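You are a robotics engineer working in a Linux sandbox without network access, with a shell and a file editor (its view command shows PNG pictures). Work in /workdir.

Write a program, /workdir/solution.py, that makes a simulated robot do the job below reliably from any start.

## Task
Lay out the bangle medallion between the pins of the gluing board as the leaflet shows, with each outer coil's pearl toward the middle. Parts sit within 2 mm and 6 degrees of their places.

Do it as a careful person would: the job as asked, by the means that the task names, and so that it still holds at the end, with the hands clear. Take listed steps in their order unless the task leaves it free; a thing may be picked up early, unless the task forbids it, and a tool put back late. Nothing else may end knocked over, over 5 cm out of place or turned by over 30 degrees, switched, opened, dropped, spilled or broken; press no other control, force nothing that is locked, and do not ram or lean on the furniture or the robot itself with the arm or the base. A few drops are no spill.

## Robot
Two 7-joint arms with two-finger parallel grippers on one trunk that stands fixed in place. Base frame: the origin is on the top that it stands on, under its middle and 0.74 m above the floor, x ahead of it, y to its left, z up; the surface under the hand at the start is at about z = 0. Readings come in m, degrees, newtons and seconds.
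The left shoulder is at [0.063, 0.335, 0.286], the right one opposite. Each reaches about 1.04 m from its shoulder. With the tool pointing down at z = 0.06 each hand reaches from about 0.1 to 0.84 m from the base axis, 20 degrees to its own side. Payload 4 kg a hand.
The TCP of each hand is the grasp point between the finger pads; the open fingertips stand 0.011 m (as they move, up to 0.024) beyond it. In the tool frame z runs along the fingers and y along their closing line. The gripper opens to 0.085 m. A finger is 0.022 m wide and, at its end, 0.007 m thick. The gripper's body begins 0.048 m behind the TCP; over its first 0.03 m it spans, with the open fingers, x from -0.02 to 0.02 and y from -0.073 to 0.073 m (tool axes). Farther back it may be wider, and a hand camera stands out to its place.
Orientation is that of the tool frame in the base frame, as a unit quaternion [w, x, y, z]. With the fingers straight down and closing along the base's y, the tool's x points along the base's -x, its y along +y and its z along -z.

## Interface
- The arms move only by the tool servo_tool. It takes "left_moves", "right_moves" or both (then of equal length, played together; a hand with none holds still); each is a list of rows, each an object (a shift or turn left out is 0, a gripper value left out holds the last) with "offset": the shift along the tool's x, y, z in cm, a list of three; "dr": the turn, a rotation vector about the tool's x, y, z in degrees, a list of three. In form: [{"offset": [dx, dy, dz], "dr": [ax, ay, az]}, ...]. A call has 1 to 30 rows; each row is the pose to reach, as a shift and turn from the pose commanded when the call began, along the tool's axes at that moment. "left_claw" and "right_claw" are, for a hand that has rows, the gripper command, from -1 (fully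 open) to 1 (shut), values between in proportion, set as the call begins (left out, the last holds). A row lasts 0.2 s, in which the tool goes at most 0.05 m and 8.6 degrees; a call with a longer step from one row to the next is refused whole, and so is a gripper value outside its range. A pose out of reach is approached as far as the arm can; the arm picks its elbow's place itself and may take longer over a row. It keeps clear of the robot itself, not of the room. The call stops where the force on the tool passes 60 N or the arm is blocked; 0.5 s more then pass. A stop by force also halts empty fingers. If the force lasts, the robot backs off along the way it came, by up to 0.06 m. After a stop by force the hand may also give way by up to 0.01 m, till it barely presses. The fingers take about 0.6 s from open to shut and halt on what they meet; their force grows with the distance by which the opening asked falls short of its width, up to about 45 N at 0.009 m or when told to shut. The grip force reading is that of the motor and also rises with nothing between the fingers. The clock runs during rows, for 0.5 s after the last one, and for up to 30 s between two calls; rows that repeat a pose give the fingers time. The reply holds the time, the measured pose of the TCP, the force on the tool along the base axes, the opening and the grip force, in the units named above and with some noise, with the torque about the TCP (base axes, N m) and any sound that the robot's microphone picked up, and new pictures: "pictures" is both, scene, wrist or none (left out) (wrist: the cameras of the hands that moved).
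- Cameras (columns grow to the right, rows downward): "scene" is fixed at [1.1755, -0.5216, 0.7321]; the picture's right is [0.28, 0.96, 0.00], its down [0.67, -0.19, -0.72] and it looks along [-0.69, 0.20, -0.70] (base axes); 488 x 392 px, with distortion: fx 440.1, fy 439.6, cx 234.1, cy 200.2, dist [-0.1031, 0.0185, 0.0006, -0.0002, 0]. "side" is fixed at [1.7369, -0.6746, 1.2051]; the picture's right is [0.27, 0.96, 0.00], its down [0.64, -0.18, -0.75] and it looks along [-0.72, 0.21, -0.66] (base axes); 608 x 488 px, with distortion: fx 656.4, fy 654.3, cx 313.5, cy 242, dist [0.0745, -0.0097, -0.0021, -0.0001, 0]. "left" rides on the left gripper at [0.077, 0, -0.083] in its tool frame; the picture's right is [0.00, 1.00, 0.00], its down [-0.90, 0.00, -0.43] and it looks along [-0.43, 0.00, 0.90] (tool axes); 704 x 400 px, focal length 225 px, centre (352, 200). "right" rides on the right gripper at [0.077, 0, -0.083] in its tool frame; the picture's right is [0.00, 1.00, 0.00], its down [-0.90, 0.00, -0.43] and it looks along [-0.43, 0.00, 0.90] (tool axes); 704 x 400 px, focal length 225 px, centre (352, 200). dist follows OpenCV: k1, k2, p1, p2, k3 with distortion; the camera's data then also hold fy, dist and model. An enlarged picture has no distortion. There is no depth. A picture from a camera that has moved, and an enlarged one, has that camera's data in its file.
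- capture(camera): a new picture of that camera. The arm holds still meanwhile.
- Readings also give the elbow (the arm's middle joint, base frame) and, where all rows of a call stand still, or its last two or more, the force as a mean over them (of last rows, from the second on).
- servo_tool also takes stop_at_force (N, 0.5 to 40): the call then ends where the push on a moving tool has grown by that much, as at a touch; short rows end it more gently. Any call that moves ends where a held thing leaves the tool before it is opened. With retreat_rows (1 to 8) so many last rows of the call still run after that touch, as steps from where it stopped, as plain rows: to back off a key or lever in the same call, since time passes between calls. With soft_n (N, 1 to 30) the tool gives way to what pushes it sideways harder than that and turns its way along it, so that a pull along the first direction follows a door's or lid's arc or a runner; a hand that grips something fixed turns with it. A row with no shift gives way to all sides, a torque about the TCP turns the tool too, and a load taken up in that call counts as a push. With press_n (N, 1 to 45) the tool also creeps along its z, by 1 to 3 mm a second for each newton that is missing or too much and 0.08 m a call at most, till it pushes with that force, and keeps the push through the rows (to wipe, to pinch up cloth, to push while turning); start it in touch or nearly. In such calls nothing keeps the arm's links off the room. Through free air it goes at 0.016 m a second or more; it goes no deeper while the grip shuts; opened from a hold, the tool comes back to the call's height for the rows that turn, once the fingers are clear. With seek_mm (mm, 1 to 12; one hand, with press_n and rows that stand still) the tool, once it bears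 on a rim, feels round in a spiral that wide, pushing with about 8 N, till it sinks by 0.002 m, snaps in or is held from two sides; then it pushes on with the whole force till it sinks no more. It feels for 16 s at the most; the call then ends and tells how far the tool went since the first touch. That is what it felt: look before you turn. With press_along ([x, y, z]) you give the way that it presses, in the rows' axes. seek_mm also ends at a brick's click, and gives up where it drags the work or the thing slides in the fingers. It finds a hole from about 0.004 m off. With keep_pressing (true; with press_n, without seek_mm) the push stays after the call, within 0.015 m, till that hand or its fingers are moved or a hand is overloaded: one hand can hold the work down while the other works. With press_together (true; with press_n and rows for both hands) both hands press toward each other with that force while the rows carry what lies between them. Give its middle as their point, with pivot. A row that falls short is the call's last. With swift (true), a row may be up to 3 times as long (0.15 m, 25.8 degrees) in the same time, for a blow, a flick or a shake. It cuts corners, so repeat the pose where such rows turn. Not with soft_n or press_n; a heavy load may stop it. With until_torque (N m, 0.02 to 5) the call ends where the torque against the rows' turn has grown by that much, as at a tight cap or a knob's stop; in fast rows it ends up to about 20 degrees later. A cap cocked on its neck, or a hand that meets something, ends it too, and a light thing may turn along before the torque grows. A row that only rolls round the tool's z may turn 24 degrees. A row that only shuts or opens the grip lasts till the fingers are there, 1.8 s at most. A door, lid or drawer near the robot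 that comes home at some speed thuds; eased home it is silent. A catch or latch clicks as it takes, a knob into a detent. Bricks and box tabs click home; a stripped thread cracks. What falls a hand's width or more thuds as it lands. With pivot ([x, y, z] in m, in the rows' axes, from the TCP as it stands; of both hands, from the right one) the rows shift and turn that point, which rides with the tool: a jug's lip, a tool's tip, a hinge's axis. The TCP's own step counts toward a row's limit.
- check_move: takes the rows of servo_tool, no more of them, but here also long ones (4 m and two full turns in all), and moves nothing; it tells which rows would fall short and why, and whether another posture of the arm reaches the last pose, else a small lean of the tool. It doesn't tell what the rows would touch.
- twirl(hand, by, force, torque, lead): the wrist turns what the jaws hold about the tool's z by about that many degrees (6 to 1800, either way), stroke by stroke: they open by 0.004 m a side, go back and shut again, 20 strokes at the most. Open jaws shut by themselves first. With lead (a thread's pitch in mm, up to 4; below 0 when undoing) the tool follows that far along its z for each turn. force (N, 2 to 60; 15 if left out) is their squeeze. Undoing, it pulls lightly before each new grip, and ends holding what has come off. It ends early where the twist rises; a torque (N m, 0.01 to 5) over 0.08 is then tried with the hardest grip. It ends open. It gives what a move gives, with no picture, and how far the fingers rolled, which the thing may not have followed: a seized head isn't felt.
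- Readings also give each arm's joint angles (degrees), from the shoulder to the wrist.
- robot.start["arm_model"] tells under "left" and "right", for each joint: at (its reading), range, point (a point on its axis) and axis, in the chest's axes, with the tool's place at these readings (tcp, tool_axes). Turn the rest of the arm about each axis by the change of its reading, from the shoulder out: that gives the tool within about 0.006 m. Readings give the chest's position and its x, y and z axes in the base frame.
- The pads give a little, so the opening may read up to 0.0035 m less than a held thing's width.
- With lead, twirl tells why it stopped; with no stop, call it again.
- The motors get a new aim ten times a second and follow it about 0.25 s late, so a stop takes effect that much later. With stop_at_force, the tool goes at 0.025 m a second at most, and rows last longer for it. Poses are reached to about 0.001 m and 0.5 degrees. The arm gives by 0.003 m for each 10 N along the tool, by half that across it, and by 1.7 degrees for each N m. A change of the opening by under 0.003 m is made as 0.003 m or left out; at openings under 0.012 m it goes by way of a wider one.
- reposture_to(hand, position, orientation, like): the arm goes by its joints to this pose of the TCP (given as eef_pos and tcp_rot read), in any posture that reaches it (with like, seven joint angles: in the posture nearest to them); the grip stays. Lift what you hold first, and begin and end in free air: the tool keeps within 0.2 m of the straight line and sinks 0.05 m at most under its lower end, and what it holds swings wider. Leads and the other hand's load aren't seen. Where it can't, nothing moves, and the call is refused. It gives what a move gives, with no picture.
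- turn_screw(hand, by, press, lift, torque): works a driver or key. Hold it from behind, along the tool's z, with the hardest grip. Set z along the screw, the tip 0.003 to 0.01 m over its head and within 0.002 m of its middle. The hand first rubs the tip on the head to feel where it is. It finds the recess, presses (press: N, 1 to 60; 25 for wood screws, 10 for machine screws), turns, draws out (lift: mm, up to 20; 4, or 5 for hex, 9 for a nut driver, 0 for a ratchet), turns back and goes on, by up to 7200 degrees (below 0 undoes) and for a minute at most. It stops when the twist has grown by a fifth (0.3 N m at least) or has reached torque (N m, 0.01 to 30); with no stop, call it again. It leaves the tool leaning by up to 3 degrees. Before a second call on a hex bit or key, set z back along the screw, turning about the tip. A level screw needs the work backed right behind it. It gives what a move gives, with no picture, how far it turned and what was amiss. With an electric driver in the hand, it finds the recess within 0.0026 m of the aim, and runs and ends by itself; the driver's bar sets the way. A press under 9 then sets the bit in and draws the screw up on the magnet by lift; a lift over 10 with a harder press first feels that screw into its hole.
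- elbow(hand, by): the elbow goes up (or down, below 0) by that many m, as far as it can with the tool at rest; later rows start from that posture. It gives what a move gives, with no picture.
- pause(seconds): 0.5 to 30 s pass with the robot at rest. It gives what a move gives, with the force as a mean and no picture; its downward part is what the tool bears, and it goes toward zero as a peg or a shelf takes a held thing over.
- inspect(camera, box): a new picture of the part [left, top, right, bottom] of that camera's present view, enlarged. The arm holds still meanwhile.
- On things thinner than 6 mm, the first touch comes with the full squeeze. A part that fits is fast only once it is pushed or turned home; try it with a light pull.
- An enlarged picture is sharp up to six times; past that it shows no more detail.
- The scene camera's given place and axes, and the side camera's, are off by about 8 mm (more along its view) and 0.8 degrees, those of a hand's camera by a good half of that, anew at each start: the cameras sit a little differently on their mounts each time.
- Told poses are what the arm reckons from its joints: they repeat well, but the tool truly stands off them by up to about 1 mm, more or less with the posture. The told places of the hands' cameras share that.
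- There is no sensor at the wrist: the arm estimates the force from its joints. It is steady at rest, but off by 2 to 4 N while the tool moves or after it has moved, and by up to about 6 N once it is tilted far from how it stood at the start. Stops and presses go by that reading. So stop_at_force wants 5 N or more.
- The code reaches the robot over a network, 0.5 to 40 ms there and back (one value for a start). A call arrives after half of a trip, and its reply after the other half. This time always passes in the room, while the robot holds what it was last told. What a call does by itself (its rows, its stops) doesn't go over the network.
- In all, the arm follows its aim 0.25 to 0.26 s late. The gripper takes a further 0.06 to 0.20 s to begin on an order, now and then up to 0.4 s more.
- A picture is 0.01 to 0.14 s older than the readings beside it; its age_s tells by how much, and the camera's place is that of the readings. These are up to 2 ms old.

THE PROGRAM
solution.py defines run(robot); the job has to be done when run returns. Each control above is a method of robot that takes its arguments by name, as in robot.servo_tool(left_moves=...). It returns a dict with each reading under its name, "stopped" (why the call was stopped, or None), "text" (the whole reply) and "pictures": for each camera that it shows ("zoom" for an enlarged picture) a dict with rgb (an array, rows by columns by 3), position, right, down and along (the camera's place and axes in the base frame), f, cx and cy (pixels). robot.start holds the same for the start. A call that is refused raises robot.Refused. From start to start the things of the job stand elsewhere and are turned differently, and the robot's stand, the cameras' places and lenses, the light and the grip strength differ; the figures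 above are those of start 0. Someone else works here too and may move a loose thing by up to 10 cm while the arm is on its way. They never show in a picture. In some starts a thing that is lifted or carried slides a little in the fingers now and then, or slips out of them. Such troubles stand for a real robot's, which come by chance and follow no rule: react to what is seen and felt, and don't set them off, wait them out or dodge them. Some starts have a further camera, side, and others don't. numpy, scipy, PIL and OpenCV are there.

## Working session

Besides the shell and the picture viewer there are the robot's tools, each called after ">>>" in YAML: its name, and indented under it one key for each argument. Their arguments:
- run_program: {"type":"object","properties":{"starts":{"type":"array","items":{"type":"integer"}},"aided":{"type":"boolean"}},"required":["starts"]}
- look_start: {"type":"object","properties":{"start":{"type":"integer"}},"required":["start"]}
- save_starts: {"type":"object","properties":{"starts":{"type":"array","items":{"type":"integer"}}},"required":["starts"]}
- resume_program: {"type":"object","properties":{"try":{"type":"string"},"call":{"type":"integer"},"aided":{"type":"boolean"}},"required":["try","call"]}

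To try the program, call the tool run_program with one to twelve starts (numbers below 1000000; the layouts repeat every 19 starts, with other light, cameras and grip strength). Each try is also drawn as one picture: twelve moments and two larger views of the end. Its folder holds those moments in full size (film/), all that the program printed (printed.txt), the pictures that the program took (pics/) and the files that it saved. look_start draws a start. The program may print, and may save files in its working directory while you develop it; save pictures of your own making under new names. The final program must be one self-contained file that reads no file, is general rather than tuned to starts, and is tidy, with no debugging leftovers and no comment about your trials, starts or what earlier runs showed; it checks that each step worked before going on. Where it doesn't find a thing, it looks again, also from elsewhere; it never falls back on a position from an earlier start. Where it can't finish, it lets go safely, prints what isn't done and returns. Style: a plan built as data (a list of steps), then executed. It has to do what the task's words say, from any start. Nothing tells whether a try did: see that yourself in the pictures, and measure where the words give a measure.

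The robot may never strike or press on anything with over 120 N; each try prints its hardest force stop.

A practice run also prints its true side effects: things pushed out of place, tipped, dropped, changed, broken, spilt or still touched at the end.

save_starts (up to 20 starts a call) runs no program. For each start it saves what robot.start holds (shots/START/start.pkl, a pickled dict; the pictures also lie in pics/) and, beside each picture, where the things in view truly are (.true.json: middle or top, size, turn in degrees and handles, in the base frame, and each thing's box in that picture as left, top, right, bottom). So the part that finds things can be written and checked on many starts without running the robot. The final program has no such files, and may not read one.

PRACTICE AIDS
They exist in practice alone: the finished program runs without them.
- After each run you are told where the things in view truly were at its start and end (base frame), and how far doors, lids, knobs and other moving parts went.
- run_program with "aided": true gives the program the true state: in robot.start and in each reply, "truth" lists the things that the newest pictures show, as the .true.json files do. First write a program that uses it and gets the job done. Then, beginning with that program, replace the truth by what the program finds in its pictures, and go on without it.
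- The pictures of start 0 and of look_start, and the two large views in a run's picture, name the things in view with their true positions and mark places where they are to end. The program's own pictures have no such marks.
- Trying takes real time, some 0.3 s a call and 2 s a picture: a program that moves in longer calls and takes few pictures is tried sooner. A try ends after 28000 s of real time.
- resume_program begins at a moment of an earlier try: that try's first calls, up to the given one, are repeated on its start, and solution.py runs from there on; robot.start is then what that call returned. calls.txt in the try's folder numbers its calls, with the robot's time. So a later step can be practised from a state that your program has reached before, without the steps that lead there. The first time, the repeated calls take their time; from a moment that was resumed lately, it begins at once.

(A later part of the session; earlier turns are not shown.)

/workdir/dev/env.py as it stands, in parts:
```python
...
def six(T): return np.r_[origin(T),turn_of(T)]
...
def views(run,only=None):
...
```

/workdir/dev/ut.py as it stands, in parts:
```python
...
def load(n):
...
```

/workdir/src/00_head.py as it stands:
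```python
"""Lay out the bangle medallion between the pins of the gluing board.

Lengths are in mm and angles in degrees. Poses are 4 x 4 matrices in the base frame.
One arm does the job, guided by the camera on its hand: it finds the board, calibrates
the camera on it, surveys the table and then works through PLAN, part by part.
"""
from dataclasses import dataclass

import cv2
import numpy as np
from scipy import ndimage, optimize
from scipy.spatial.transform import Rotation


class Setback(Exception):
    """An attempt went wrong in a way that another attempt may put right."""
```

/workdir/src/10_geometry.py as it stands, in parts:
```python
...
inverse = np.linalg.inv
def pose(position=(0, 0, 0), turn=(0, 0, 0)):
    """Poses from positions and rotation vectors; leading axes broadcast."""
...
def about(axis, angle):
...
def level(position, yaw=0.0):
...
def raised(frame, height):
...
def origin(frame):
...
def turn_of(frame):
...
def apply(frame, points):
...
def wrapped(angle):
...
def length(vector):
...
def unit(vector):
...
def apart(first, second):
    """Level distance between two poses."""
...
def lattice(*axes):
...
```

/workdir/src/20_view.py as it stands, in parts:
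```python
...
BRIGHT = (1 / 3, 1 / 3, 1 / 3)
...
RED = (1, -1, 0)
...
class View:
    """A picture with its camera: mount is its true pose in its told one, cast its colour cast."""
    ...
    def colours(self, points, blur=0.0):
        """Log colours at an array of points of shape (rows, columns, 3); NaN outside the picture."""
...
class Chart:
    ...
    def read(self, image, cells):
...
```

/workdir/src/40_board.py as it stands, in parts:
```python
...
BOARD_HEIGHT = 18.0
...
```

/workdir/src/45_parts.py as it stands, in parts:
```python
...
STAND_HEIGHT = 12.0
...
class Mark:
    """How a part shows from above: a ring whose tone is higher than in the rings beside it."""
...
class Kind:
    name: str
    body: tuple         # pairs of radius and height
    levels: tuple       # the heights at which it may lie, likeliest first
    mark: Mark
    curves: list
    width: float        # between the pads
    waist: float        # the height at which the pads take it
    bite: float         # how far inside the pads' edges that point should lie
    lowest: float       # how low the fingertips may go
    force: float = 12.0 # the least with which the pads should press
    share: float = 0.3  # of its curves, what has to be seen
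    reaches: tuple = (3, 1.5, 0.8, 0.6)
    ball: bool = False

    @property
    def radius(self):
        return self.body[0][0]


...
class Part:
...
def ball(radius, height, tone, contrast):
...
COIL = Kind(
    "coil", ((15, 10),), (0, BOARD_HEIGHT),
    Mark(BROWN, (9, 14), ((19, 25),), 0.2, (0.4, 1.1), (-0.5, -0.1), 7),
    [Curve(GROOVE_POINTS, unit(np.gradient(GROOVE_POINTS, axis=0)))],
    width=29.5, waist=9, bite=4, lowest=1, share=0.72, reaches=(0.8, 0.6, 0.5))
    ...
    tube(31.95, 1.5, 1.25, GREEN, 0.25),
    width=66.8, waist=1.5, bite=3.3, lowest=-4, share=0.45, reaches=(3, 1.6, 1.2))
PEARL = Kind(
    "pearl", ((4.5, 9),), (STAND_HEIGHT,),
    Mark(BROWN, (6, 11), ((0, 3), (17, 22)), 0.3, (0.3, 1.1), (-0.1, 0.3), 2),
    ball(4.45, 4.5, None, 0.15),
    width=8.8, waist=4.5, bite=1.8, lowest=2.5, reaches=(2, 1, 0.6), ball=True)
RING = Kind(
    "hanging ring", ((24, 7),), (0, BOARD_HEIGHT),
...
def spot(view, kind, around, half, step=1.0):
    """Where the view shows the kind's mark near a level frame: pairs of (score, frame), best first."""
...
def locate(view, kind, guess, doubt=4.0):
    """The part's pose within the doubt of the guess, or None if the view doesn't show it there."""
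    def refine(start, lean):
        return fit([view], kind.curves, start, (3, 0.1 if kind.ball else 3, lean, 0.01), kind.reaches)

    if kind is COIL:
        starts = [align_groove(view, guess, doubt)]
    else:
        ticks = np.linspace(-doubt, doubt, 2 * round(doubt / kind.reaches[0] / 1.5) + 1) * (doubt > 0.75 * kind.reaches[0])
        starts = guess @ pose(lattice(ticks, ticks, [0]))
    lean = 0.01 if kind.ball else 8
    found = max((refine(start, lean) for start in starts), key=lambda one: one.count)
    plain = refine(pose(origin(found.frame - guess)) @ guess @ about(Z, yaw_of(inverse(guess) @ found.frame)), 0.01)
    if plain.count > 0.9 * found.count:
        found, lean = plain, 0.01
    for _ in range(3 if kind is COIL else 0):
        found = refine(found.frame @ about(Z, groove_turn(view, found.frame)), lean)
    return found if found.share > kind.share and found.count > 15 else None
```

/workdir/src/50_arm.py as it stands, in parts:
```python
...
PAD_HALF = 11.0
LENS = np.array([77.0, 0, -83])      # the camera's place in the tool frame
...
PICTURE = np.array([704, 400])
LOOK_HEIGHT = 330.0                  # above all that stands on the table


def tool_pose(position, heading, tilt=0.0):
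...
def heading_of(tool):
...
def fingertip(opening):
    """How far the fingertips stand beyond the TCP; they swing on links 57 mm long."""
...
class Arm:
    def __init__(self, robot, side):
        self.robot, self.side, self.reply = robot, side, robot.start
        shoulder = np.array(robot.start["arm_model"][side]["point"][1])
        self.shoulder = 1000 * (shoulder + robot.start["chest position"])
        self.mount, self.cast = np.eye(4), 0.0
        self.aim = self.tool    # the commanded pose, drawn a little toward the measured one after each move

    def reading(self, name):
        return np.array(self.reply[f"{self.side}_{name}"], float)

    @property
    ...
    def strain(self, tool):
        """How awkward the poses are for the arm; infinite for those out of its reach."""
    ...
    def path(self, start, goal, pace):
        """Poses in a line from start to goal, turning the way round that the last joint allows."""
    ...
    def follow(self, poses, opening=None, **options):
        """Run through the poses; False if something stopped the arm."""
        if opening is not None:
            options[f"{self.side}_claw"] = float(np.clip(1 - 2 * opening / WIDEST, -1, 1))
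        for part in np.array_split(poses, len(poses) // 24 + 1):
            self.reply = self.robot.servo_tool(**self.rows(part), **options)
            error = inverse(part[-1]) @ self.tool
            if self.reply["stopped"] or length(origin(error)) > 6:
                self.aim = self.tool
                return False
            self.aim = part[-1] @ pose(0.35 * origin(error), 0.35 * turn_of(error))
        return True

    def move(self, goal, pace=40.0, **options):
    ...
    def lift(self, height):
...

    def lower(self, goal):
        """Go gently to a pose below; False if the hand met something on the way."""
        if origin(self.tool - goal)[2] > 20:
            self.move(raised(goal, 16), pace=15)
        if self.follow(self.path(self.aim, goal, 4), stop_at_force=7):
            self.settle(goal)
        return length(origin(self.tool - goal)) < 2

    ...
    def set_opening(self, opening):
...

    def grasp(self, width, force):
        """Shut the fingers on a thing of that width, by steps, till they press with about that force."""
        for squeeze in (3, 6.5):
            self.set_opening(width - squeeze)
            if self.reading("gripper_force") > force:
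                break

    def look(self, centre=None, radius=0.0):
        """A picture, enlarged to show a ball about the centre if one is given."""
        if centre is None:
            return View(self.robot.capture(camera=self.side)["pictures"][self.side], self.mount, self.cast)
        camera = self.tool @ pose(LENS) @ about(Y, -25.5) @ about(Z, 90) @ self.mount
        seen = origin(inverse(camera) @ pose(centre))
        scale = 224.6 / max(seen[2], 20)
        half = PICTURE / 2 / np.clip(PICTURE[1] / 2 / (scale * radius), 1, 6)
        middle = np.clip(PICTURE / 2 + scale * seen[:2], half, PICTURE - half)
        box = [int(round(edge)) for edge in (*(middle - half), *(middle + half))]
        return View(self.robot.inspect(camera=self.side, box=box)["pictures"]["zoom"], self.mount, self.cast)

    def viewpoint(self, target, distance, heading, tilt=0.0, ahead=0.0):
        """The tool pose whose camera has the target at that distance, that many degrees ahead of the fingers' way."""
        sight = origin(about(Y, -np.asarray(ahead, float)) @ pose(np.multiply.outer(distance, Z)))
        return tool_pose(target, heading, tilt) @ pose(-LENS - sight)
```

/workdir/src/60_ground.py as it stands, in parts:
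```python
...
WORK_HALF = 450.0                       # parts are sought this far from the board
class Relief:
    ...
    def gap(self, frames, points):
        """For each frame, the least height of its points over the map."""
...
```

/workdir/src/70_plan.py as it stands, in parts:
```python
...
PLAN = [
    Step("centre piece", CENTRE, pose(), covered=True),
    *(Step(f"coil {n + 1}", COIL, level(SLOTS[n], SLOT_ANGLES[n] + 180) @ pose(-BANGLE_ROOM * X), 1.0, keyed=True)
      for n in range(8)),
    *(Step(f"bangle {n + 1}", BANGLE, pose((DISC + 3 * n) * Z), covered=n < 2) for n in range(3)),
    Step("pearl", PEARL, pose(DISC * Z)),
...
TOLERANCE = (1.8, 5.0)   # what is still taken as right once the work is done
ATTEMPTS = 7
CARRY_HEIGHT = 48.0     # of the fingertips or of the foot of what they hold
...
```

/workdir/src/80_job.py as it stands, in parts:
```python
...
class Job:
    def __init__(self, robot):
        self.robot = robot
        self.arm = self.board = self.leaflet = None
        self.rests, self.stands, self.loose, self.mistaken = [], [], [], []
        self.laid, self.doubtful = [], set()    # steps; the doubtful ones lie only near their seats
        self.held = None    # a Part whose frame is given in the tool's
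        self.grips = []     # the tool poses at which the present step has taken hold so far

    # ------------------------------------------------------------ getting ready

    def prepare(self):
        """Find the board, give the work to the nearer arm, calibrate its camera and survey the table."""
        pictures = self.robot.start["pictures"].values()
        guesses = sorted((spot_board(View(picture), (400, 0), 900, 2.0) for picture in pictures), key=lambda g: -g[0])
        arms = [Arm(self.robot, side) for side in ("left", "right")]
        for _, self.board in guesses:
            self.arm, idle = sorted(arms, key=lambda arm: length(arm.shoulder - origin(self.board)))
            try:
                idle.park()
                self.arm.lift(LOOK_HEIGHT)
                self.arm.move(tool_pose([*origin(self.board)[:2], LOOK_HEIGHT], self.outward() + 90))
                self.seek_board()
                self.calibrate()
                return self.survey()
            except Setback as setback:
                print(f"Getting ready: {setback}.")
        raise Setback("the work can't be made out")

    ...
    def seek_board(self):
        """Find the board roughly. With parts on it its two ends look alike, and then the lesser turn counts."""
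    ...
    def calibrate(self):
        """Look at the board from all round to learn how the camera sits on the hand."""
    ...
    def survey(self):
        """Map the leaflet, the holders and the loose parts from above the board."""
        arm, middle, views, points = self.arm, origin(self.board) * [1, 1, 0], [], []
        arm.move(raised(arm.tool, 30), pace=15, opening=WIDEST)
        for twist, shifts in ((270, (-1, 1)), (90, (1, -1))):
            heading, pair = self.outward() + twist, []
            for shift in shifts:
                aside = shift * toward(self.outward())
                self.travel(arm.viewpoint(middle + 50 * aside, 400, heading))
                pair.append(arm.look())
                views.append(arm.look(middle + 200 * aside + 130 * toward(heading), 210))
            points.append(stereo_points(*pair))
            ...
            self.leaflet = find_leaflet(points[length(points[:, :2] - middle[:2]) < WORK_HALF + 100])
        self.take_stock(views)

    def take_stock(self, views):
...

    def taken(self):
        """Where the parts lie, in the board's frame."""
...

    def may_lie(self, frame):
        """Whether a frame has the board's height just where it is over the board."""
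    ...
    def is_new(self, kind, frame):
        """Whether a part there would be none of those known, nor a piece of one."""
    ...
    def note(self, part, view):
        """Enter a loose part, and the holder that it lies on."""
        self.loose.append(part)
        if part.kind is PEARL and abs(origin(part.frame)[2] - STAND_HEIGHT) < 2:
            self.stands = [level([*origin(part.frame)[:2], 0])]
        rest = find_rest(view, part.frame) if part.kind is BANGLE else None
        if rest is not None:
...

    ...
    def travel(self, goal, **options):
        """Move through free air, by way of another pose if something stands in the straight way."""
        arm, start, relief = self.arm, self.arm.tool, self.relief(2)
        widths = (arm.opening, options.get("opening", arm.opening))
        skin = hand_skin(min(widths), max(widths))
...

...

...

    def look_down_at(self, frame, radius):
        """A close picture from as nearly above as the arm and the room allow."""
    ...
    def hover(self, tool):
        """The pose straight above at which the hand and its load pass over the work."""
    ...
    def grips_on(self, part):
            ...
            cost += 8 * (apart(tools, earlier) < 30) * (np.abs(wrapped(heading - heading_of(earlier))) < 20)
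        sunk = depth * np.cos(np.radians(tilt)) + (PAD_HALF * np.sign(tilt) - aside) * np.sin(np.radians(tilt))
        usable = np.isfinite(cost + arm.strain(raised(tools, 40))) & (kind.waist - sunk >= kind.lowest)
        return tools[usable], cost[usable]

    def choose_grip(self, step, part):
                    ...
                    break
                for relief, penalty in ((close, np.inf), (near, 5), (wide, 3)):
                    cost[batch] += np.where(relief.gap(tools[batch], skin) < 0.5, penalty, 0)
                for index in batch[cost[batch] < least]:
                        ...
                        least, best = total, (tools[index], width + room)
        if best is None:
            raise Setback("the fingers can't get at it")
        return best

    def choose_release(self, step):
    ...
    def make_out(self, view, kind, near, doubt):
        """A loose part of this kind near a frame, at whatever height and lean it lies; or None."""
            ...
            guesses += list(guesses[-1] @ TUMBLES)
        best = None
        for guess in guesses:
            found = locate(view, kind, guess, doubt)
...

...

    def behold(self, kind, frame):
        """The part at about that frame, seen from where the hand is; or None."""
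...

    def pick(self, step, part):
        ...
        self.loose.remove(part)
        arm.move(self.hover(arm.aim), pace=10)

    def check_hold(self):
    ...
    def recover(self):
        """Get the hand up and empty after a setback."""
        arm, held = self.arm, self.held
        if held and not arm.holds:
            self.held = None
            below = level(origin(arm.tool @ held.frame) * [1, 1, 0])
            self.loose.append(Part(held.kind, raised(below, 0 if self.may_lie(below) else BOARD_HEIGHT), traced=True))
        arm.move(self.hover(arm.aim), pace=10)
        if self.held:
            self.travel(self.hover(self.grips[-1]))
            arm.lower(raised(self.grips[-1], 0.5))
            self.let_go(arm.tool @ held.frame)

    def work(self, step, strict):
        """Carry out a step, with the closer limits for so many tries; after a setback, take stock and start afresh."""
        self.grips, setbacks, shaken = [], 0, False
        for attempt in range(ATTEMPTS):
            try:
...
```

View /workdir/dev/a.png

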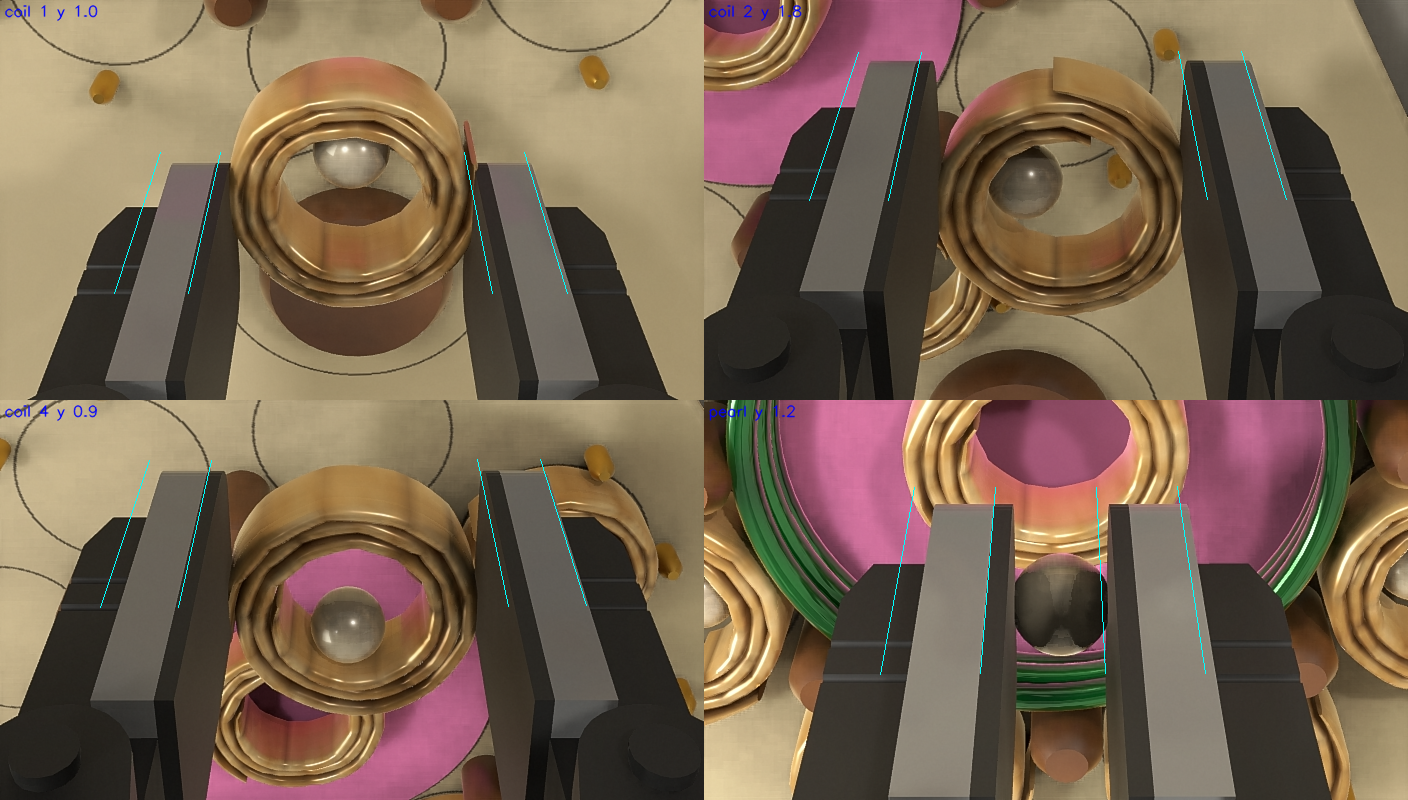

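```bash
cd /workdir/dev; cat > t46.py <<'E'
from env import *
D={}
rel=[]
for f in sorted(glob.glob('/workdir/runs/01[68]_*/views.pkl')):
    E=pickle.load(open(f,'rb'))
    base=None
    for i,e in enumerate(E):
        if e['tag']=='check_hold': 
            m=six(inverse(e['tool'])@e['told']); base=m if base is None else base; rel.append(m-base)
        if e['tag']=='attempt' and i>2 and E[i-2]['tag']=='check_hold' and e['fits'][0]['frame'] is not None:
            h=E[i-2]; hf=h['fits'][0]['frame']
            if hf is None: continue
            k=e['fits'][0]['kind']; held=origin(inverse(h['tool'])@hf)
            mv=origin(e['fits'][0]['frame']-hf)-origin(e['board']-h['board'])*0
            ax=level((0,0,0),heading_of(h['tool'])+180)[:3,:3]   # x like tool x, y = -tool y
            d=ax.T@mv
            D.setdefault(k,[]).append((held[0],held[1],d[0],-d[1],d[2]))
print('camera vs tool spread',np.std(rel,0))
for k,v in D.items():
    v=np.array(v); v=v[(abs(v[:,2:4])<3).all(1)]
    p=np.polyfit(v[:,1],v[:,3],1)
    print(k,len(v),'held y sd %.2f'%v[:,1].std(),'move x %.2f+-%.2f'%(v[:,2].mean(),v[:,2].std()),'move y sd %.2f slope %.2f resid %.2f'%(v[:,3].std(),p[0],(v[:,3]-np.polyval(p,v[:,1])).std()),'drop %.1f'%v[:,4].mean())
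print(np.array(D['pearl']).round(1).T)
E
python t46.py
```

```text
camera vs tool spread [0.95 1.14 0.35 0.09 0.11 0.09]
centre piece 18 held y sd 0.82 move x 0.01+-0.44 move y sd 0.61 slope -0.21 resid 0.59 drop -0.1
coil 150 held y sd 0.85 move x 0.14+-0.62 move y sd 0.46 slope 0.04 resid 0.46 drop -1.2
bangle 50 held y sd 1.08 move x -0.29+-0.73 move y sd 0.89 slope -0.08 resid 0.88 drop -12.4
pearl 14 held y sd 0.95 move x -0.13+-0.55 move y sd 0.55 slope -0.31 resid 0.46 drop -7.9
hanging ring 14 held y sd 0.88 move x -0.18+-0.59 move y sd 0.39 slope 0.07 resid 0.39 drop -0.4
pompom 14 held y sd 0.86 move x 0.28+-0.84 move y sd 0.55 slope -0.25 resid 0.51 drop -0.4
[[ 0.   0.2  0.1 -1.   0.1  0.4  0.4  0.1  0.5  0.3  0.   0.2  0.9  0.5]
 [-1.3  0.4  1.5  0.6 -0.1 -0.3  0.8 -1.4  1.2 -0.6 -1.4 -0.3  0.9  0.9]
 [ 0.1 -0.2  0.1  0.9 -1.4  0.6 -0.7 -0.3 -0.2  0.2 -0.1 -0.7  0.1 -0.2]
 [ 0.4  0.5 -0.3  0.6  0.5 -0.   0.   0.1 -1.1  0.4  1.4 -0.4  0.2  0. ]
 [-8.  -7.2 -8.4 -8.  -7.4 -7.5 -7.3 -8.9 -7.5 -8.3 -8.2 -7.8 -7.7 -8.1]]
```

```bash
cd /workdir/dev; cat > t47.py <<'E'
from env import *
for f in sorted(glob.glob('/workdir/runs/018_*/views.pkl'))[:6]:
    E=pickle.load(open(f,'rb'))
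    T=np.array([e['tool'] for e in E]); C=np.array([e['told'] for e in E])
    M=inverse(T)@C; m=origin(M)
    A=np.concatenate([np.tile(np.eye(3),(len(T),1,1)),np.swapaxes(T[:,:3,:3],1,2)],2).reshape(-1,6)
    x=np.linalg.lstsq(A,m.ravel(),rcond=None)[0]; r=(m.ravel()-A@x).reshape(-1,3)
    rot=turn_of(inverse(M[0])@M); 
    print(f.split('/')[-2],'sd',m.std(0),'fit',x,'resid',r.std(0),'rot sd',rot.std(0))
E=pickle.load(open('/workdir/runs/018_start3/views.pkl','rb'))
for e in E[:34]:
    M=inverse(e['tool'])@e['told']; print(e['tag'][:9],origin(e['tool']).round(0),'h%.0f'%wrapped(heading_of(e['tool'])),origin(M),turn_of(inverse(about(Y,-25.5)@about(Z,90))@M))
E
python t47.py
```

```text
018_start0 sd [0.53 0.7  0.21] fit [ 76.94  -0.02 -83.25  -0.85   0.21  -0.53] resid [0.36 0.22 0.19] rot sd [0.06 0.06 0.05]
018_start10 sd [0.47 0.69 0.24] fit [ 76.88  -0.03 -82.84  -0.92   0.23  -0.23] resid [0.25 0.29 0.23] rot sd [0.11 0.1  0.06]
018_start21 sd [0.73 0.53 0.27] fit [ 76.91   0.05 -82.64   0.67   0.81  -0.08] resid [0.27 0.28 0.26] rot sd [0.08 0.07 0.06]
018_start23 sd [0.58 0.6  0.17] fit [ 76.89   0.02 -82.86   0.61  -0.65  -0.13] resid [0.34 0.2  0.16] rot sd [0.06 0.06 0.05]
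018_start26 sd [0.64 0.71 0.18] fit [ 76.81  -0.08 -83.09  -0.     1.13  -0.49] resid [0.17 0.28 0.18] rot sd [0.06 0.06 0.05]
018_start3 sd [0.42 0.92 0.21] fit [ 76.88  -0.01 -82.73   0.98  -0.53  -0.14] resid [0.18 0.2  0.2 ] rot sd [0.05 0.05 0.05]
seek_boar [ 497. -432.  258.] h76 [ 76.96  -1.19 -82.6 ] [-0.06  0.04 -0.04]
calibrate [ 505. -419.  132.] h74 [ 77.37  -1.12 -82.52] [-0.    0.12  0.  ]
calibrate [ 454. -381.  103.] h119 [ 77.58  -0.23 -82.3 ] [-0.    0.05  0.03]
calibrate [ 456. -441.  132.] h165 [ 78.02   0.7  -82.7 ] [-0.06 -0.02  0.06]
calibrate [ 497. -452.  139.] h-150 [ 77.62   0.79 -82.63] [-0.01  0.02  0.03]
calibrate [ 487. -493.  132.] h-105 [ 76.49   0.94 -82.47] [-0.02  0.04 -0.03]
survey [ 430. -513.  317.] h-105 [ 76.56   1.12 -82.46] [-0.05  0.   -0.04]
survey [ 430. -513.  317.] h-105 [ 76.59   1.22 -82.46] [-0.05 -0.01 -0.04]
survey [ 526. -539.  317.] h-105 [ 76.82   1.07 -82.29] [-0.06  0.    0.03]
survey [ 526. -539.  317.] h-105 [ 76.82   1.07 -82.39] [-0.06  0.    0.04]
survey [ 566. -391.  317.] h75 [ 77.16  -1.18 -82.4 ] [-0.04  0.07 -0.04]
survey [ 566. -391.  317.] h75 [ 77.16  -1.18 -82.4 ] [-0.04  0.07 -0.04]
survey [ 469. -365.  317.] h75 [ 77.03  -1.28 -82.82] [ 0.06  0.03 -0.04]
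survey [ 469. -365.  317.] h75 [ 77.03  -1.28 -82.82] [ 0.05  0.03 -0.04]
look_down [ 438. -200.   82.] h110 [ 77.5   -0.7  -82.61] [0.02 0.   0.03]
pick [ 461. -265.   72.] h115 [ 77.77  -0.5  -82.74] [ 0.   -0.02  0.01]
check_boa [ 497. -451.   76.] h92 [ 77.45  -1.14 -82.83] [ 0.02  0.05 -0.02]
check_hol [ 497. -451.   76.] h92 [ 77.74  -1.03 -82.93] [0.08 0.05 0.  ]
check_hol [ 497. -451.   45.] h92 [ 77.78  -1.03 -82.71] [-0.09  0.04 -0.07]
check_boa [ 497. -451.   72.] h92 [ 77.39  -0.83 -82.81] [ 0.02  0.01 -0.07]
attempt [ 497. -451.   72.] h92 [ 77.39  -0.83 -82.81] [ 0.01  0.02 -0.07]
look_down [ 570. -508.   81.] h90 [ 77.57  -0.76 -82.62] [-0.09 -0.01  0.03]
pick [ 571. -567.   72.] h90 [ 77.5   -0.92 -82.4 ] [ 0.02  0.13 -0.01]
check_boa [ 458. -491.   77.] h-137 [ 76.99   0.93 -82.28] [ 0.01 -0.   -0.08]
check_hol [ 458. -491.   77.] h-137 [ 77.12   0.65 -82.08] [ 0.05  0.05 -0.1 ]
check_hol [ 458. -490.   48.] h-137 [ 77.12   0.87 -82.33] [-0.06 -0.02 -0.03]
check_boa [ 458. -490.   73.] h-137 [ 77.28   1.01 -82.54] [-0.04 -0.04 -0.01]
attempt [ 458. -490.   73.] h-137 [ 77.28   1.01 -82.34] [-0.05 -0.06 -0.03]
look_down [ 556. -547.   81.] h-140 [ 77.42   1.04 -82.79] [-0.03 -0.02  0.06]
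pick [ 611. -506.   74.] h135 [ 77.82  -0.4  -82.66] [-0.02 -0.07 -0.04]
check_boa [ 502. -499.   78.] h-162 [ 77.65   0.77 -82.47] [ 0.04  0.01 -0.01]
check_hol [ 502. -499.   78.] h-162 [ 77.6    0.86 -82.38] [ 0.03 -0.02 -0.01]
check_hol [ 501. -498.   49.] h-162 [ 77.31   0.6  -82.49] [-0.01  0.03  0.01]
check_boa [ 501. -498.   74.] h-161 [ 77.59   1.17 -82.62] [ 0.01 -0.06  0.02]
```

```bash
cd /workdir/dev; cat > t48.py <<'E'
from env import *
NM={'centre piece':'pink centre piece','coil':'pearl coil','bangle':'thin bangle','pearl':'loose pearl','hanging ring':'hanging ring','pompom':'tight pompom'}
err={0:[],1:[],2:[]}; hy={0:[],1:[],2:[]}; hx={0:[],1:[],2:[]}
for f in sorted(glob.glob('/workdir/runs/01[68]_*/views.pkl')):
    E=pickle.load(open(f,'rb'))
    off=np.array([origin(e['told'])-origin(e['tool']@pose(LENS)) for e in E]); mean=off.mean(0)
    pk=None
    for e,o in zip(E,off):
        fs=[x for x in e['fits'] if x['frame'] is not None]
        if not fs: continue
        x=max(fs,key=lambda x:x['share'])
        if e['tag'] in('look_down_at','pick') and x['kind'] in ('coil','centre piece','hanging ring'):
            c=[t for t in e['truth'] if t['name']==NM[x['kind']]]
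            if not c: continue
            t=min(c,key=lambda t:length(1000*np.array(t['centre'])-origin(x['frame'])))
            d=origin(x['frame'])-np.r_[1000*np.array(t['centre'][:2]),1000*t['foot_top_z'][0]]
            if length(d)<5:
                for k,c in enumerate((0,mean,o)): err[k].append(d-c)
        if e['tag']=='check_hold' and x['kind'] in ('pearl','bangle','hanging ring'):
            for k,c in enumerate((0,mean,o)): hy[k].append(origin(inverse(e['tool'])@pose(-c*np.ones(3))@x['frame'])[1])
for k in err: print(k,'rms err',np.sqrt(np.mean(np.square(err[k]),0)),'mean',np.mean(err[k],0),len(err[k]),'held y rms %.2f'%np.sqrt(np.mean(np.square(hy[k]))))
E
python t48.py; cat /workdir/runs/018_start3/pics/$(ls /workdir/runs/018_start3/pics | grep json | sed -n 20p) | tr -d ' \n' | cut -c1-400
```

```text
0 rms err [1.05 0.92 0.5 ] mean [-0.15 -0.31  0.03] 439 held y rms 1.04
1 rms err [0.73 0.79 0.62] mean [-0.01 -0.22  0.38] 439 held y rms 0.39
2 rms err [0.75 0.81 0.61] mean [ 0.04 -0.28  0.36] 439 held y rms 0.36
{"position":[0.4947,-0.335,0.1553],"right":[-0.9053,-0.4249,0.0031],"down":[-0.3827,0.8185,0.4286],"along":[-0.1846,0.3867,-0.9035],"f":756.6,"cx":350.3,"cy":179.8,"age_s":0.028}
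```

```bash
cd /workdir; sed -n 365,374p runs/018_start21/calls.txt; cat > solution.py <<'E'
import numpy as np
def run(robot):
    still=[{"offset":[0,0,0]}]*4
    def op(w,n=1):
        for _ in range(n):
            r=robot.servo_tool(right_moves=still,right_claw=float(np.clip(1-2*w/85,-1,1)))
            print(w,'->',round(1000*r['right_opening'],1),r['right_gripper_force'],end='; ')
    print(robot.start['right_opening'],robot.start['right_eef_pos'])
    op(5.8,2); op(2.3,2); op(0,2); print(); op(20); op(2.3,2); op(20); op(0,2); print(); op(13.); op(3.5,2); op(0); op(12.8)
E
```

```text
365 455.4 s servo_tool
366 455.4 s inspect
367 456.5 s servo_tool
368 458.0 s servo_tool
369 459.6 s servo_tool
370 465.7 s servo_tool
371 467.0 s servo_tool
372 469.1 s servo_tool
373 469.1 s inspect
374 469.2 s inspect
```

>>> resume_program:
  try: "018_start21"
  call: 368

```text
start 21: the program ran to its end; ended at 511 s after 17 calls; force stops 0; side effects: none; picture: runs/019_start21/film.png
truly, at the start (base frame, m): pink centre piece middle [0.563, -0.248, 0.006], turned -111.0 degrees; pearl coil middle [0.675, -0.386, 0.005], turned -74.0 degrees; pearl coil middle [0.7, -0.515, 0.005], turned 136.0 degrees; pearl coil middle [0.656, -0.462, 0.005], turned -155.0 degrees; pearl coil middle [0.687, -0.573, 0.005], turned -49.0 degrees; pearl coil middle [0.589, -0.551, 0.005], turned 69.0 degrees; pearl coil middle [0.637, -0.639, 0.005], turned -81.0 degrees; pearl coil middle [0.488, -0.639, 0.005], turned 132.0 degrees; pearl coil middle [0.53, -0.664, 0.005], turned 39.0 degrees; thin bangle middle [0.37, -0.241, 0.018], turned 133.0 degrees; thin bangle middle [0.299, -0.308, 0.018], turned 133.0 degrees; thin bangle middle [0.227,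 -0.375, 0.018], turned 133.0 degrees; loose pearl middle [0.475, -0.284, 0.017], turned 138.0 degrees; hanging ring middle [0.401, -0.363, 0.004], turned 168.0 degrees; tight pompom middle [0.314, -0.538, 0.017], turned 159.0 degrees; gluing board middle [0.497, -0.451, 0.016], turned 135.0 degrees
truly, at the end (base frame, m): pink centre piece middle [0.496, -0.451, 0.024], turned -133.0 degrees; pearl coil middle [0.545, -0.452, 0.023], turned 0.0 degrees; pearl coil middle [0.532, -0.417, 0.023], turned 46.0 degrees; pearl coil middle [0.531, -0.486, 0.023], turned -47.0 degrees; pearl coil middle [0.497, -0.402, 0.023], turned 92.0 degrees; pearl coil middle [0.462, -0.485, 0.023], turned -136.0 degrees; pearl coil middle [0.448, -0.451, 0.024], turned -180.0 degrees; pearl coil middle [0.496, -0.5, 0.023], turned -90.0 degrees; pearl coil middle [0.462, -0.416, 0.023], turned 135.0 degrees; thin bangle middle [0.497, -0.451, 0.024], turned 103.0 degrees; thin bangle middle [0.497, -0.451, 0.021], turned 108.0 degrees; thin bangle middle [0.497, -0.45, 0.027], turned 125.0 degrees; loose pearl middle [0.474, -0.284, 0.017], turned 138.0 degrees; hanging ring middle [0.401, -0.363, 0.004], turned 168.0 degrees; tight pompom middle [0.314, -0.538, 0.017], turned 159.0 degrees; pearl stand middle [0.474, -0.284, 0.007], turned 138.0 degrees
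0.0224 [0.4748, -0.2835, 0.0391]
5.8 -> 8.8 3.2; 5.8 -> 8.8 3.0; 2.3 -> 8.8 3.1; 2.3 -> 8.8 3.0; 0 -> 8.8 3.2; 0 -> 8.8 2.8; 
20 -> 20.0 0.0; 2.3 -> 8.5 10.5; 2.3 -> 8.5 10.5; 20 -> 19.6 0.1; 0 -> 8.8 20.7; 0 -> 8.8 20.8; 
13.0 -> 13.3 0.0; 3.5 -> 8.8 9.9; 3.5 -> 8.8 10.4; 0 -> 8.8 10.8; 12.8 -> 12.7 0.0;
```

```bash
cd /workdir; cat > dev/sub.py <<'E'
def sub(f,a,b):
    f='/workdir/src/'+f; s=open(f).read(); assert s.count(a)==1,(f,s.count(a),a); open(f,'w').write(s.replace(a,b))
def cut(f,a,b,new):
    f='/workdir/src/'+f; s=open(f).read(); assert s.count(a)==1,(f,s.count(a),a); i=s.index(a); j=s.index(b,i+1); open(f,'w').write(s[:i]+new+s[j:])
E
cd dev; python - <<'E'
from sub import *
sub('00_head.py','from dataclasses import dataclass\n','from dataclasses import dataclass\nfrom itertools import islice\n')
# ---- arm
sub('50_arm.py','''LOOK_HEIGHT = 330.0                  # above all that stands on the table
''','''LOOK_HEIGHT = 330.0                  # above all that stands on the table
SQUEEZES = (3.0, 6.5)                # how far the opening asked falls short of a width: at first, and for a weak grip
''')
sub('50_arm.py','''        self.aim = self.tool    # the commanded pose, drawn a little toward the measured one after each move
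''','''        self.aim = self.tool    # the commanded pose, drawn a little toward the measured one after each move
        self.trail = []         # the last poses that the tool has passed
        self.home = None        # the reply at an easy posture high over the board
        self.squeeze = SQUEEZES[0]
''')
sub('50_arm.py','''            error = inverse(part[-1]) @ self.tool
''','''            passed = part[:length(origin(part - self.tool)).argmin() + 1]
            self.trail = [*self.trail, *passed][-5:]
            error = inverse(part[-1]) @ self.tool
''')
sub('50_arm.py','''    def lower(self, goal):''','''    def straighten(self):
        """If the wrist has bent over to its other side, where it can't turn as planned, go up and back to home."""
        if self.reading("joint angles")[5] > 0:
            return
        for _ in range(10):
            if origin(self.tool)[2] < LOOK_HEIGHT - 20:
                self.follow(self.path(self.aim, raised(self.aim, LOOK_HEIGHT - origin(self.aim)[2]), 15))
        self.lift(LOOK_HEIGHT - 20)
        position, orientation, like = (self.home[f"{self.side}_{name}"] for name in ("eef_pos", "tcp_rot", "joint angles"))
        self.reply = self.robot.reposture_to(hand=self.side, position=position, orientation=orientation, like=like)
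        self.aim = self.tool

    def lower(self, goal):''')
cut('50_arm.py','    def grasp(self','    def viewpoint','''    def grasp(self, width, force):
        """Shut the fingers on a thing of that width, and further if they press with less than that force."""
        self.set_opening(width - self.squeeze)
        if self.reading("gripper_force") < force:
            self.set_opening(width - SQUEEZES[1])
            if self.holds:
                self.squeeze = SQUEEZES[1]

    def look(self, centre=None, radius=0.0):
        """A picture, enlarged to show a ball about the centre if one is given. Its place is reckoned from the tool's."""
        lens = self.tool @ pose(LENS)
        if centre is None:
            picture = self.robot.capture(camera=self.side)["pictures"][self.side]
        else:
            seen = origin(inverse(lens @ about(Y, -25.5) @ about(Z, 90) @ self.mount) @ pose(centre))
            scale = 224.6 / max(seen[2], 20)
            half = PICTURE / 2 / np.clip(PICTURE[1] / 2 / (scale * radius), 1, 6)
            middle = np.clip(PICTURE / 2 + scale * seen[:2], half, PICTURE - half)
            box = [int(round(edge)) for edge in (*(middle - half), *(middle + half))]
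            picture = self.robot.inspect(camera=self.side, box=box)["pictures"]["zoom"]
        return View({**picture, "position": origin(lens) / 1000}, self.mount, self.cast)

''')
# ---- parts
sub('45_parts.py','''    force: float = 12.0 # the least with which the pads should press
''','''    graze: float = 0.0  # how far they may press into what it lies on
    force: float = 12   # the least with which the pads should press
''')
sub('45_parts.py','lowest=-4, share=0.45,','lowest=-4, graze=2.3, share=0.45,')
cut('45_parts.py','PEARL = Kind(','RING = Kind(','''PEARL = Kind(
    "pearl", ((4.5, 9),), (STAND_HEIGHT, 0, BOARD_HEIGHT),
    Mark(BRIGHT, (0, 3), ((5.5, 8.5),), 0.1, (0, 0.5), (-0.25, 0.15), 4.5),
    ball(4.45, 4.5, None, 0.15),
    width=8.8, waist=4.5, bite=1.8, lowest=2.5, share=0.45, reaches=(2, 1, 0.6), ball=True)
''')
sub('45_parts.py','''    return found if found.share > kind.share and found.count > 15 else None
''','''    middle = origin(found.frame @ pose(kind.waist * Z))
    facing = unit(origin(view.camera) - middle) @ found.frame[:3, 2]
    needed = kind.share * (np.clip(facing / 0.8, 0.8, 1) ** 1.5 if kind is COIL else 1)
    if kind is PEARL and np.median(view.colours(middle + lattice([-2, 0, 2], [-2, 0, 2], [0])[None]) @ RED) > 0.18:
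        return None
    return found if found.share > needed and found.count > 15 else None
''')
sub('70_plan.py','ATTEMPTS = 7','ATTEMPTS = 10')
# ---- job
sub('80_job.py','''        self.rests, self.stands, self.loose, self.mistaken = [], [], [], []
''','''        self.views = []     # those of the last survey
        self.rests, self.stands, self.loose = [], [], []
        self.fallen = []    # where a part that has left the fingers may lie
''')
sub('80_job.py','''        self.grips = []     # the tool poses at which the present step has taken hold so far
''','''        self.grips = []     # the tool poses at which the present step has taken hold so far
        self.awkward = []   # the places at which it has found parts that it can't get at
''')
sub('80_job.py','''                self.seek_board()
                self.calibrate()
''','''                self.arm.home = self.arm.reply
                self.seek_board()
                self.calibrate()
''')
cut('80_job.py','        self.take_stock(views)\n','    def taken','''        self.views, self.loose = views, [part for part in self.loose if part.traced]
        for kind in dict.fromkeys(step.kind for step in PLAN):
            missing = (sum(step.kind is kind and step not in self.laid for step in PLAN)
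                       - sum(part.kind is kind for part in self.loose))
            for frame, view in islice(self.sightings(kind), max(missing, 0)):
                self.note(Part(kind, frame), view)

    def sightings(self, kind):
        """The frames at which the last survey may show a part not yet known, likeliest first, each with its view."""
        screen, given = self.relief(0), []
        finds = [(score + 0.15 * (height == BOARD_HEIGHT) + 0.1 * (height == STAND_HEIGHT), frame, view)
                 for view in self.views for height in kind.levels
                 for score, frame in spot(view, kind, level([*origin(self.board)[:2], height]), WORK_HALF, 1.25)]
        for _, frame, view in sorted(finds, key=lambda find: -find[0]):
            sight = np.linspace(origin(frame) + 25 * Z, origin(view.camera), 40)
            if (self.may_lie(frame) and self.is_new(kind, frame) and screen.gap(np.eye(4), sight) > 0
                    and all(apart(frame, other) > 14 for other in given)):
                given.append(frame)
                yield frame, view

''')
sub('80_job.py','''        if part.kind is PEARL and abs(origin(part.frame)[2] - STAND_HEIGHT) < 2:
            self.stands = [level([*origin(part.frame)[:2], 0])]
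''','''        if part.kind is PEARL:
            self.stands = [other for other in self.stands if apart(other, part.frame) > 16]
            if abs(origin(part.frame)[2] - STAND_HEIGHT) < 2:
                self.stands.append(level([*origin(part.frame)[:2], 0]))
''')
sub('80_job.py','''        arm, start, relief = self.arm, self.arm.tool, self.relief(2)
''','''        self.arm.straighten()
        arm, start, relief = self.arm, self.arm.tool, self.relief(2)
''')
cut('80_job.py','        sunk = depth','        return tools[usable]','''        corners = apply(inverse(part.frame) @ tools, lattice([-PAD_HALF, PAD_HALF], [0], [fingertip(kind.width)]))
        usable = np.isfinite(cost + arm.strain(raised(tools, 40))) & (corners[..., 2].min(1) >= kind.lowest)
''')
sub('80_job.py','''                for relief, penalty in ((close, np.inf), (near, 5), (wide, 3)):
''','''                lack = np.maximum(0.5 - close.gap(tools[batch], skin), 0)
                cost[batch] += np.where(lack > part.kind.graze, np.inf, 10 * lack)
                for relief, penalty in ((near, 5), (wide, 3)):
''')
sub('80_job.py','''        if best is None:
            raise Setback("the fingers can't get at it")
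''','''        if best is None:
            self.awkward.append(part.frame)
            raise Setback("the fingers can't get at it")
''')
cut('80_job.py','        best = None\n        for guess in guesses','    def behold','''        fits, new = [], []
        for found in filter(None, (locate(view, kind, guess, doubt) for guess in guesses)):
            fits.append(found)
            new.append(self.is_new(kind, found.frame))
            if new[-1] and found.share > 0.93:
                break
        best = [found for found, is_new in zip(fits, new) if is_new and all(
            other.count <= found.count or apart(other.frame, found.frame) > 12 for other in fits)]
        return Part(kind, max(best, key=lambda found: found.count).frame, traced=True) if best else None

    def leads(self, step):
        """Places to seek the step's part: where it fell or was last seen, then those that a new survey shows."""
        def preference(part):
            return (sum(apart(part.frame, place) < 10 for place in self.awkward), not part.traced,
                    apart(part.frame, self.board @ step.seat))

        def known():
            for part in sorted((part for part in self.loose if part.kind is step.kind), key=preference):
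                self.loose.remove(part)
                yield part.frame

        fallen, self.fallen = self.fallen, []
        yield from fallen or islice(known(), 1)
        self.survey()
        yield from known()
        yield from (frame for frame, _ in islice(self.sightings(step.kind), 8))

    def find(self, step):
        """A loose part for the step, seen from close by."""
        for lead in self.leads(step):
            view = self.look_down_at(lead, step.kind.radius + 22)
            part = view and self.make_out(view, step.kind, lead, 14)
            if part:
                self.note(part, view)
                return part
        raise Setback(f"no loose {step.kind.name} is in sight")

''')
cut('80_job.py','        arm, held = self.arm, self.held\n','        arm.move(self.hover(arm.aim), pace=10)\n        if self.held:','''        arm, held = self.arm, self.held
        trail = arm.trail[::-2]
        arm.follow(arm.path(arm.aim, raised(arm.aim, 4), 4))
        if held and not arm.holds:
            self.held = None
            for tool in trail:
                below = level(origin(tool @ held.frame) * [1, 1, 0])
                if all(apart(below, other) > 10 for other in self.fallen):
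                    self.fallen.append(raised(below, 0 if self.may_lie(below) else BOARD_HEIGHT))
        arm.straighten()
''')
sub('80_job.py','        self.grips, setbacks, shaken = [], 0, False\n','        self.grips, self.awkward, setbacks, shaken = [], [], 0, False\n')
E
sed -n '/def look_down_at/,/def hover/p' ../src/80_job.py
```

```text
    def look_down_at(self, frame, radius):
        """A close picture from as nearly above as the arm and the room allow."""
        arm = self.arm
        heading, tilt, distance = lattice(np.arange(0, 360, 10), np.arange(-50, 21, 10), (165, 200, 250, 320)).T
        tools = arm.viewpoint(origin(frame), distance, heading, tilt, np.clip(-tilt, 3, 30))
        cost = arm.strain(tools) + distance / 25 + np.abs(arm.twist_of(tools) - arm.twist_of(arm.tool)) / 60
        cost[self.relief(4).gap(tools, hand_skin(30, WIDEST)) < 15] = np.inf
        if np.isinf(cost.min()):
            raise Setback("there is no place to look from")
        self.travel(tools[cost.argmin()], opening=WIDEST)
        return arm.look(origin(frame), radius)

    def hover(self, tool):
```

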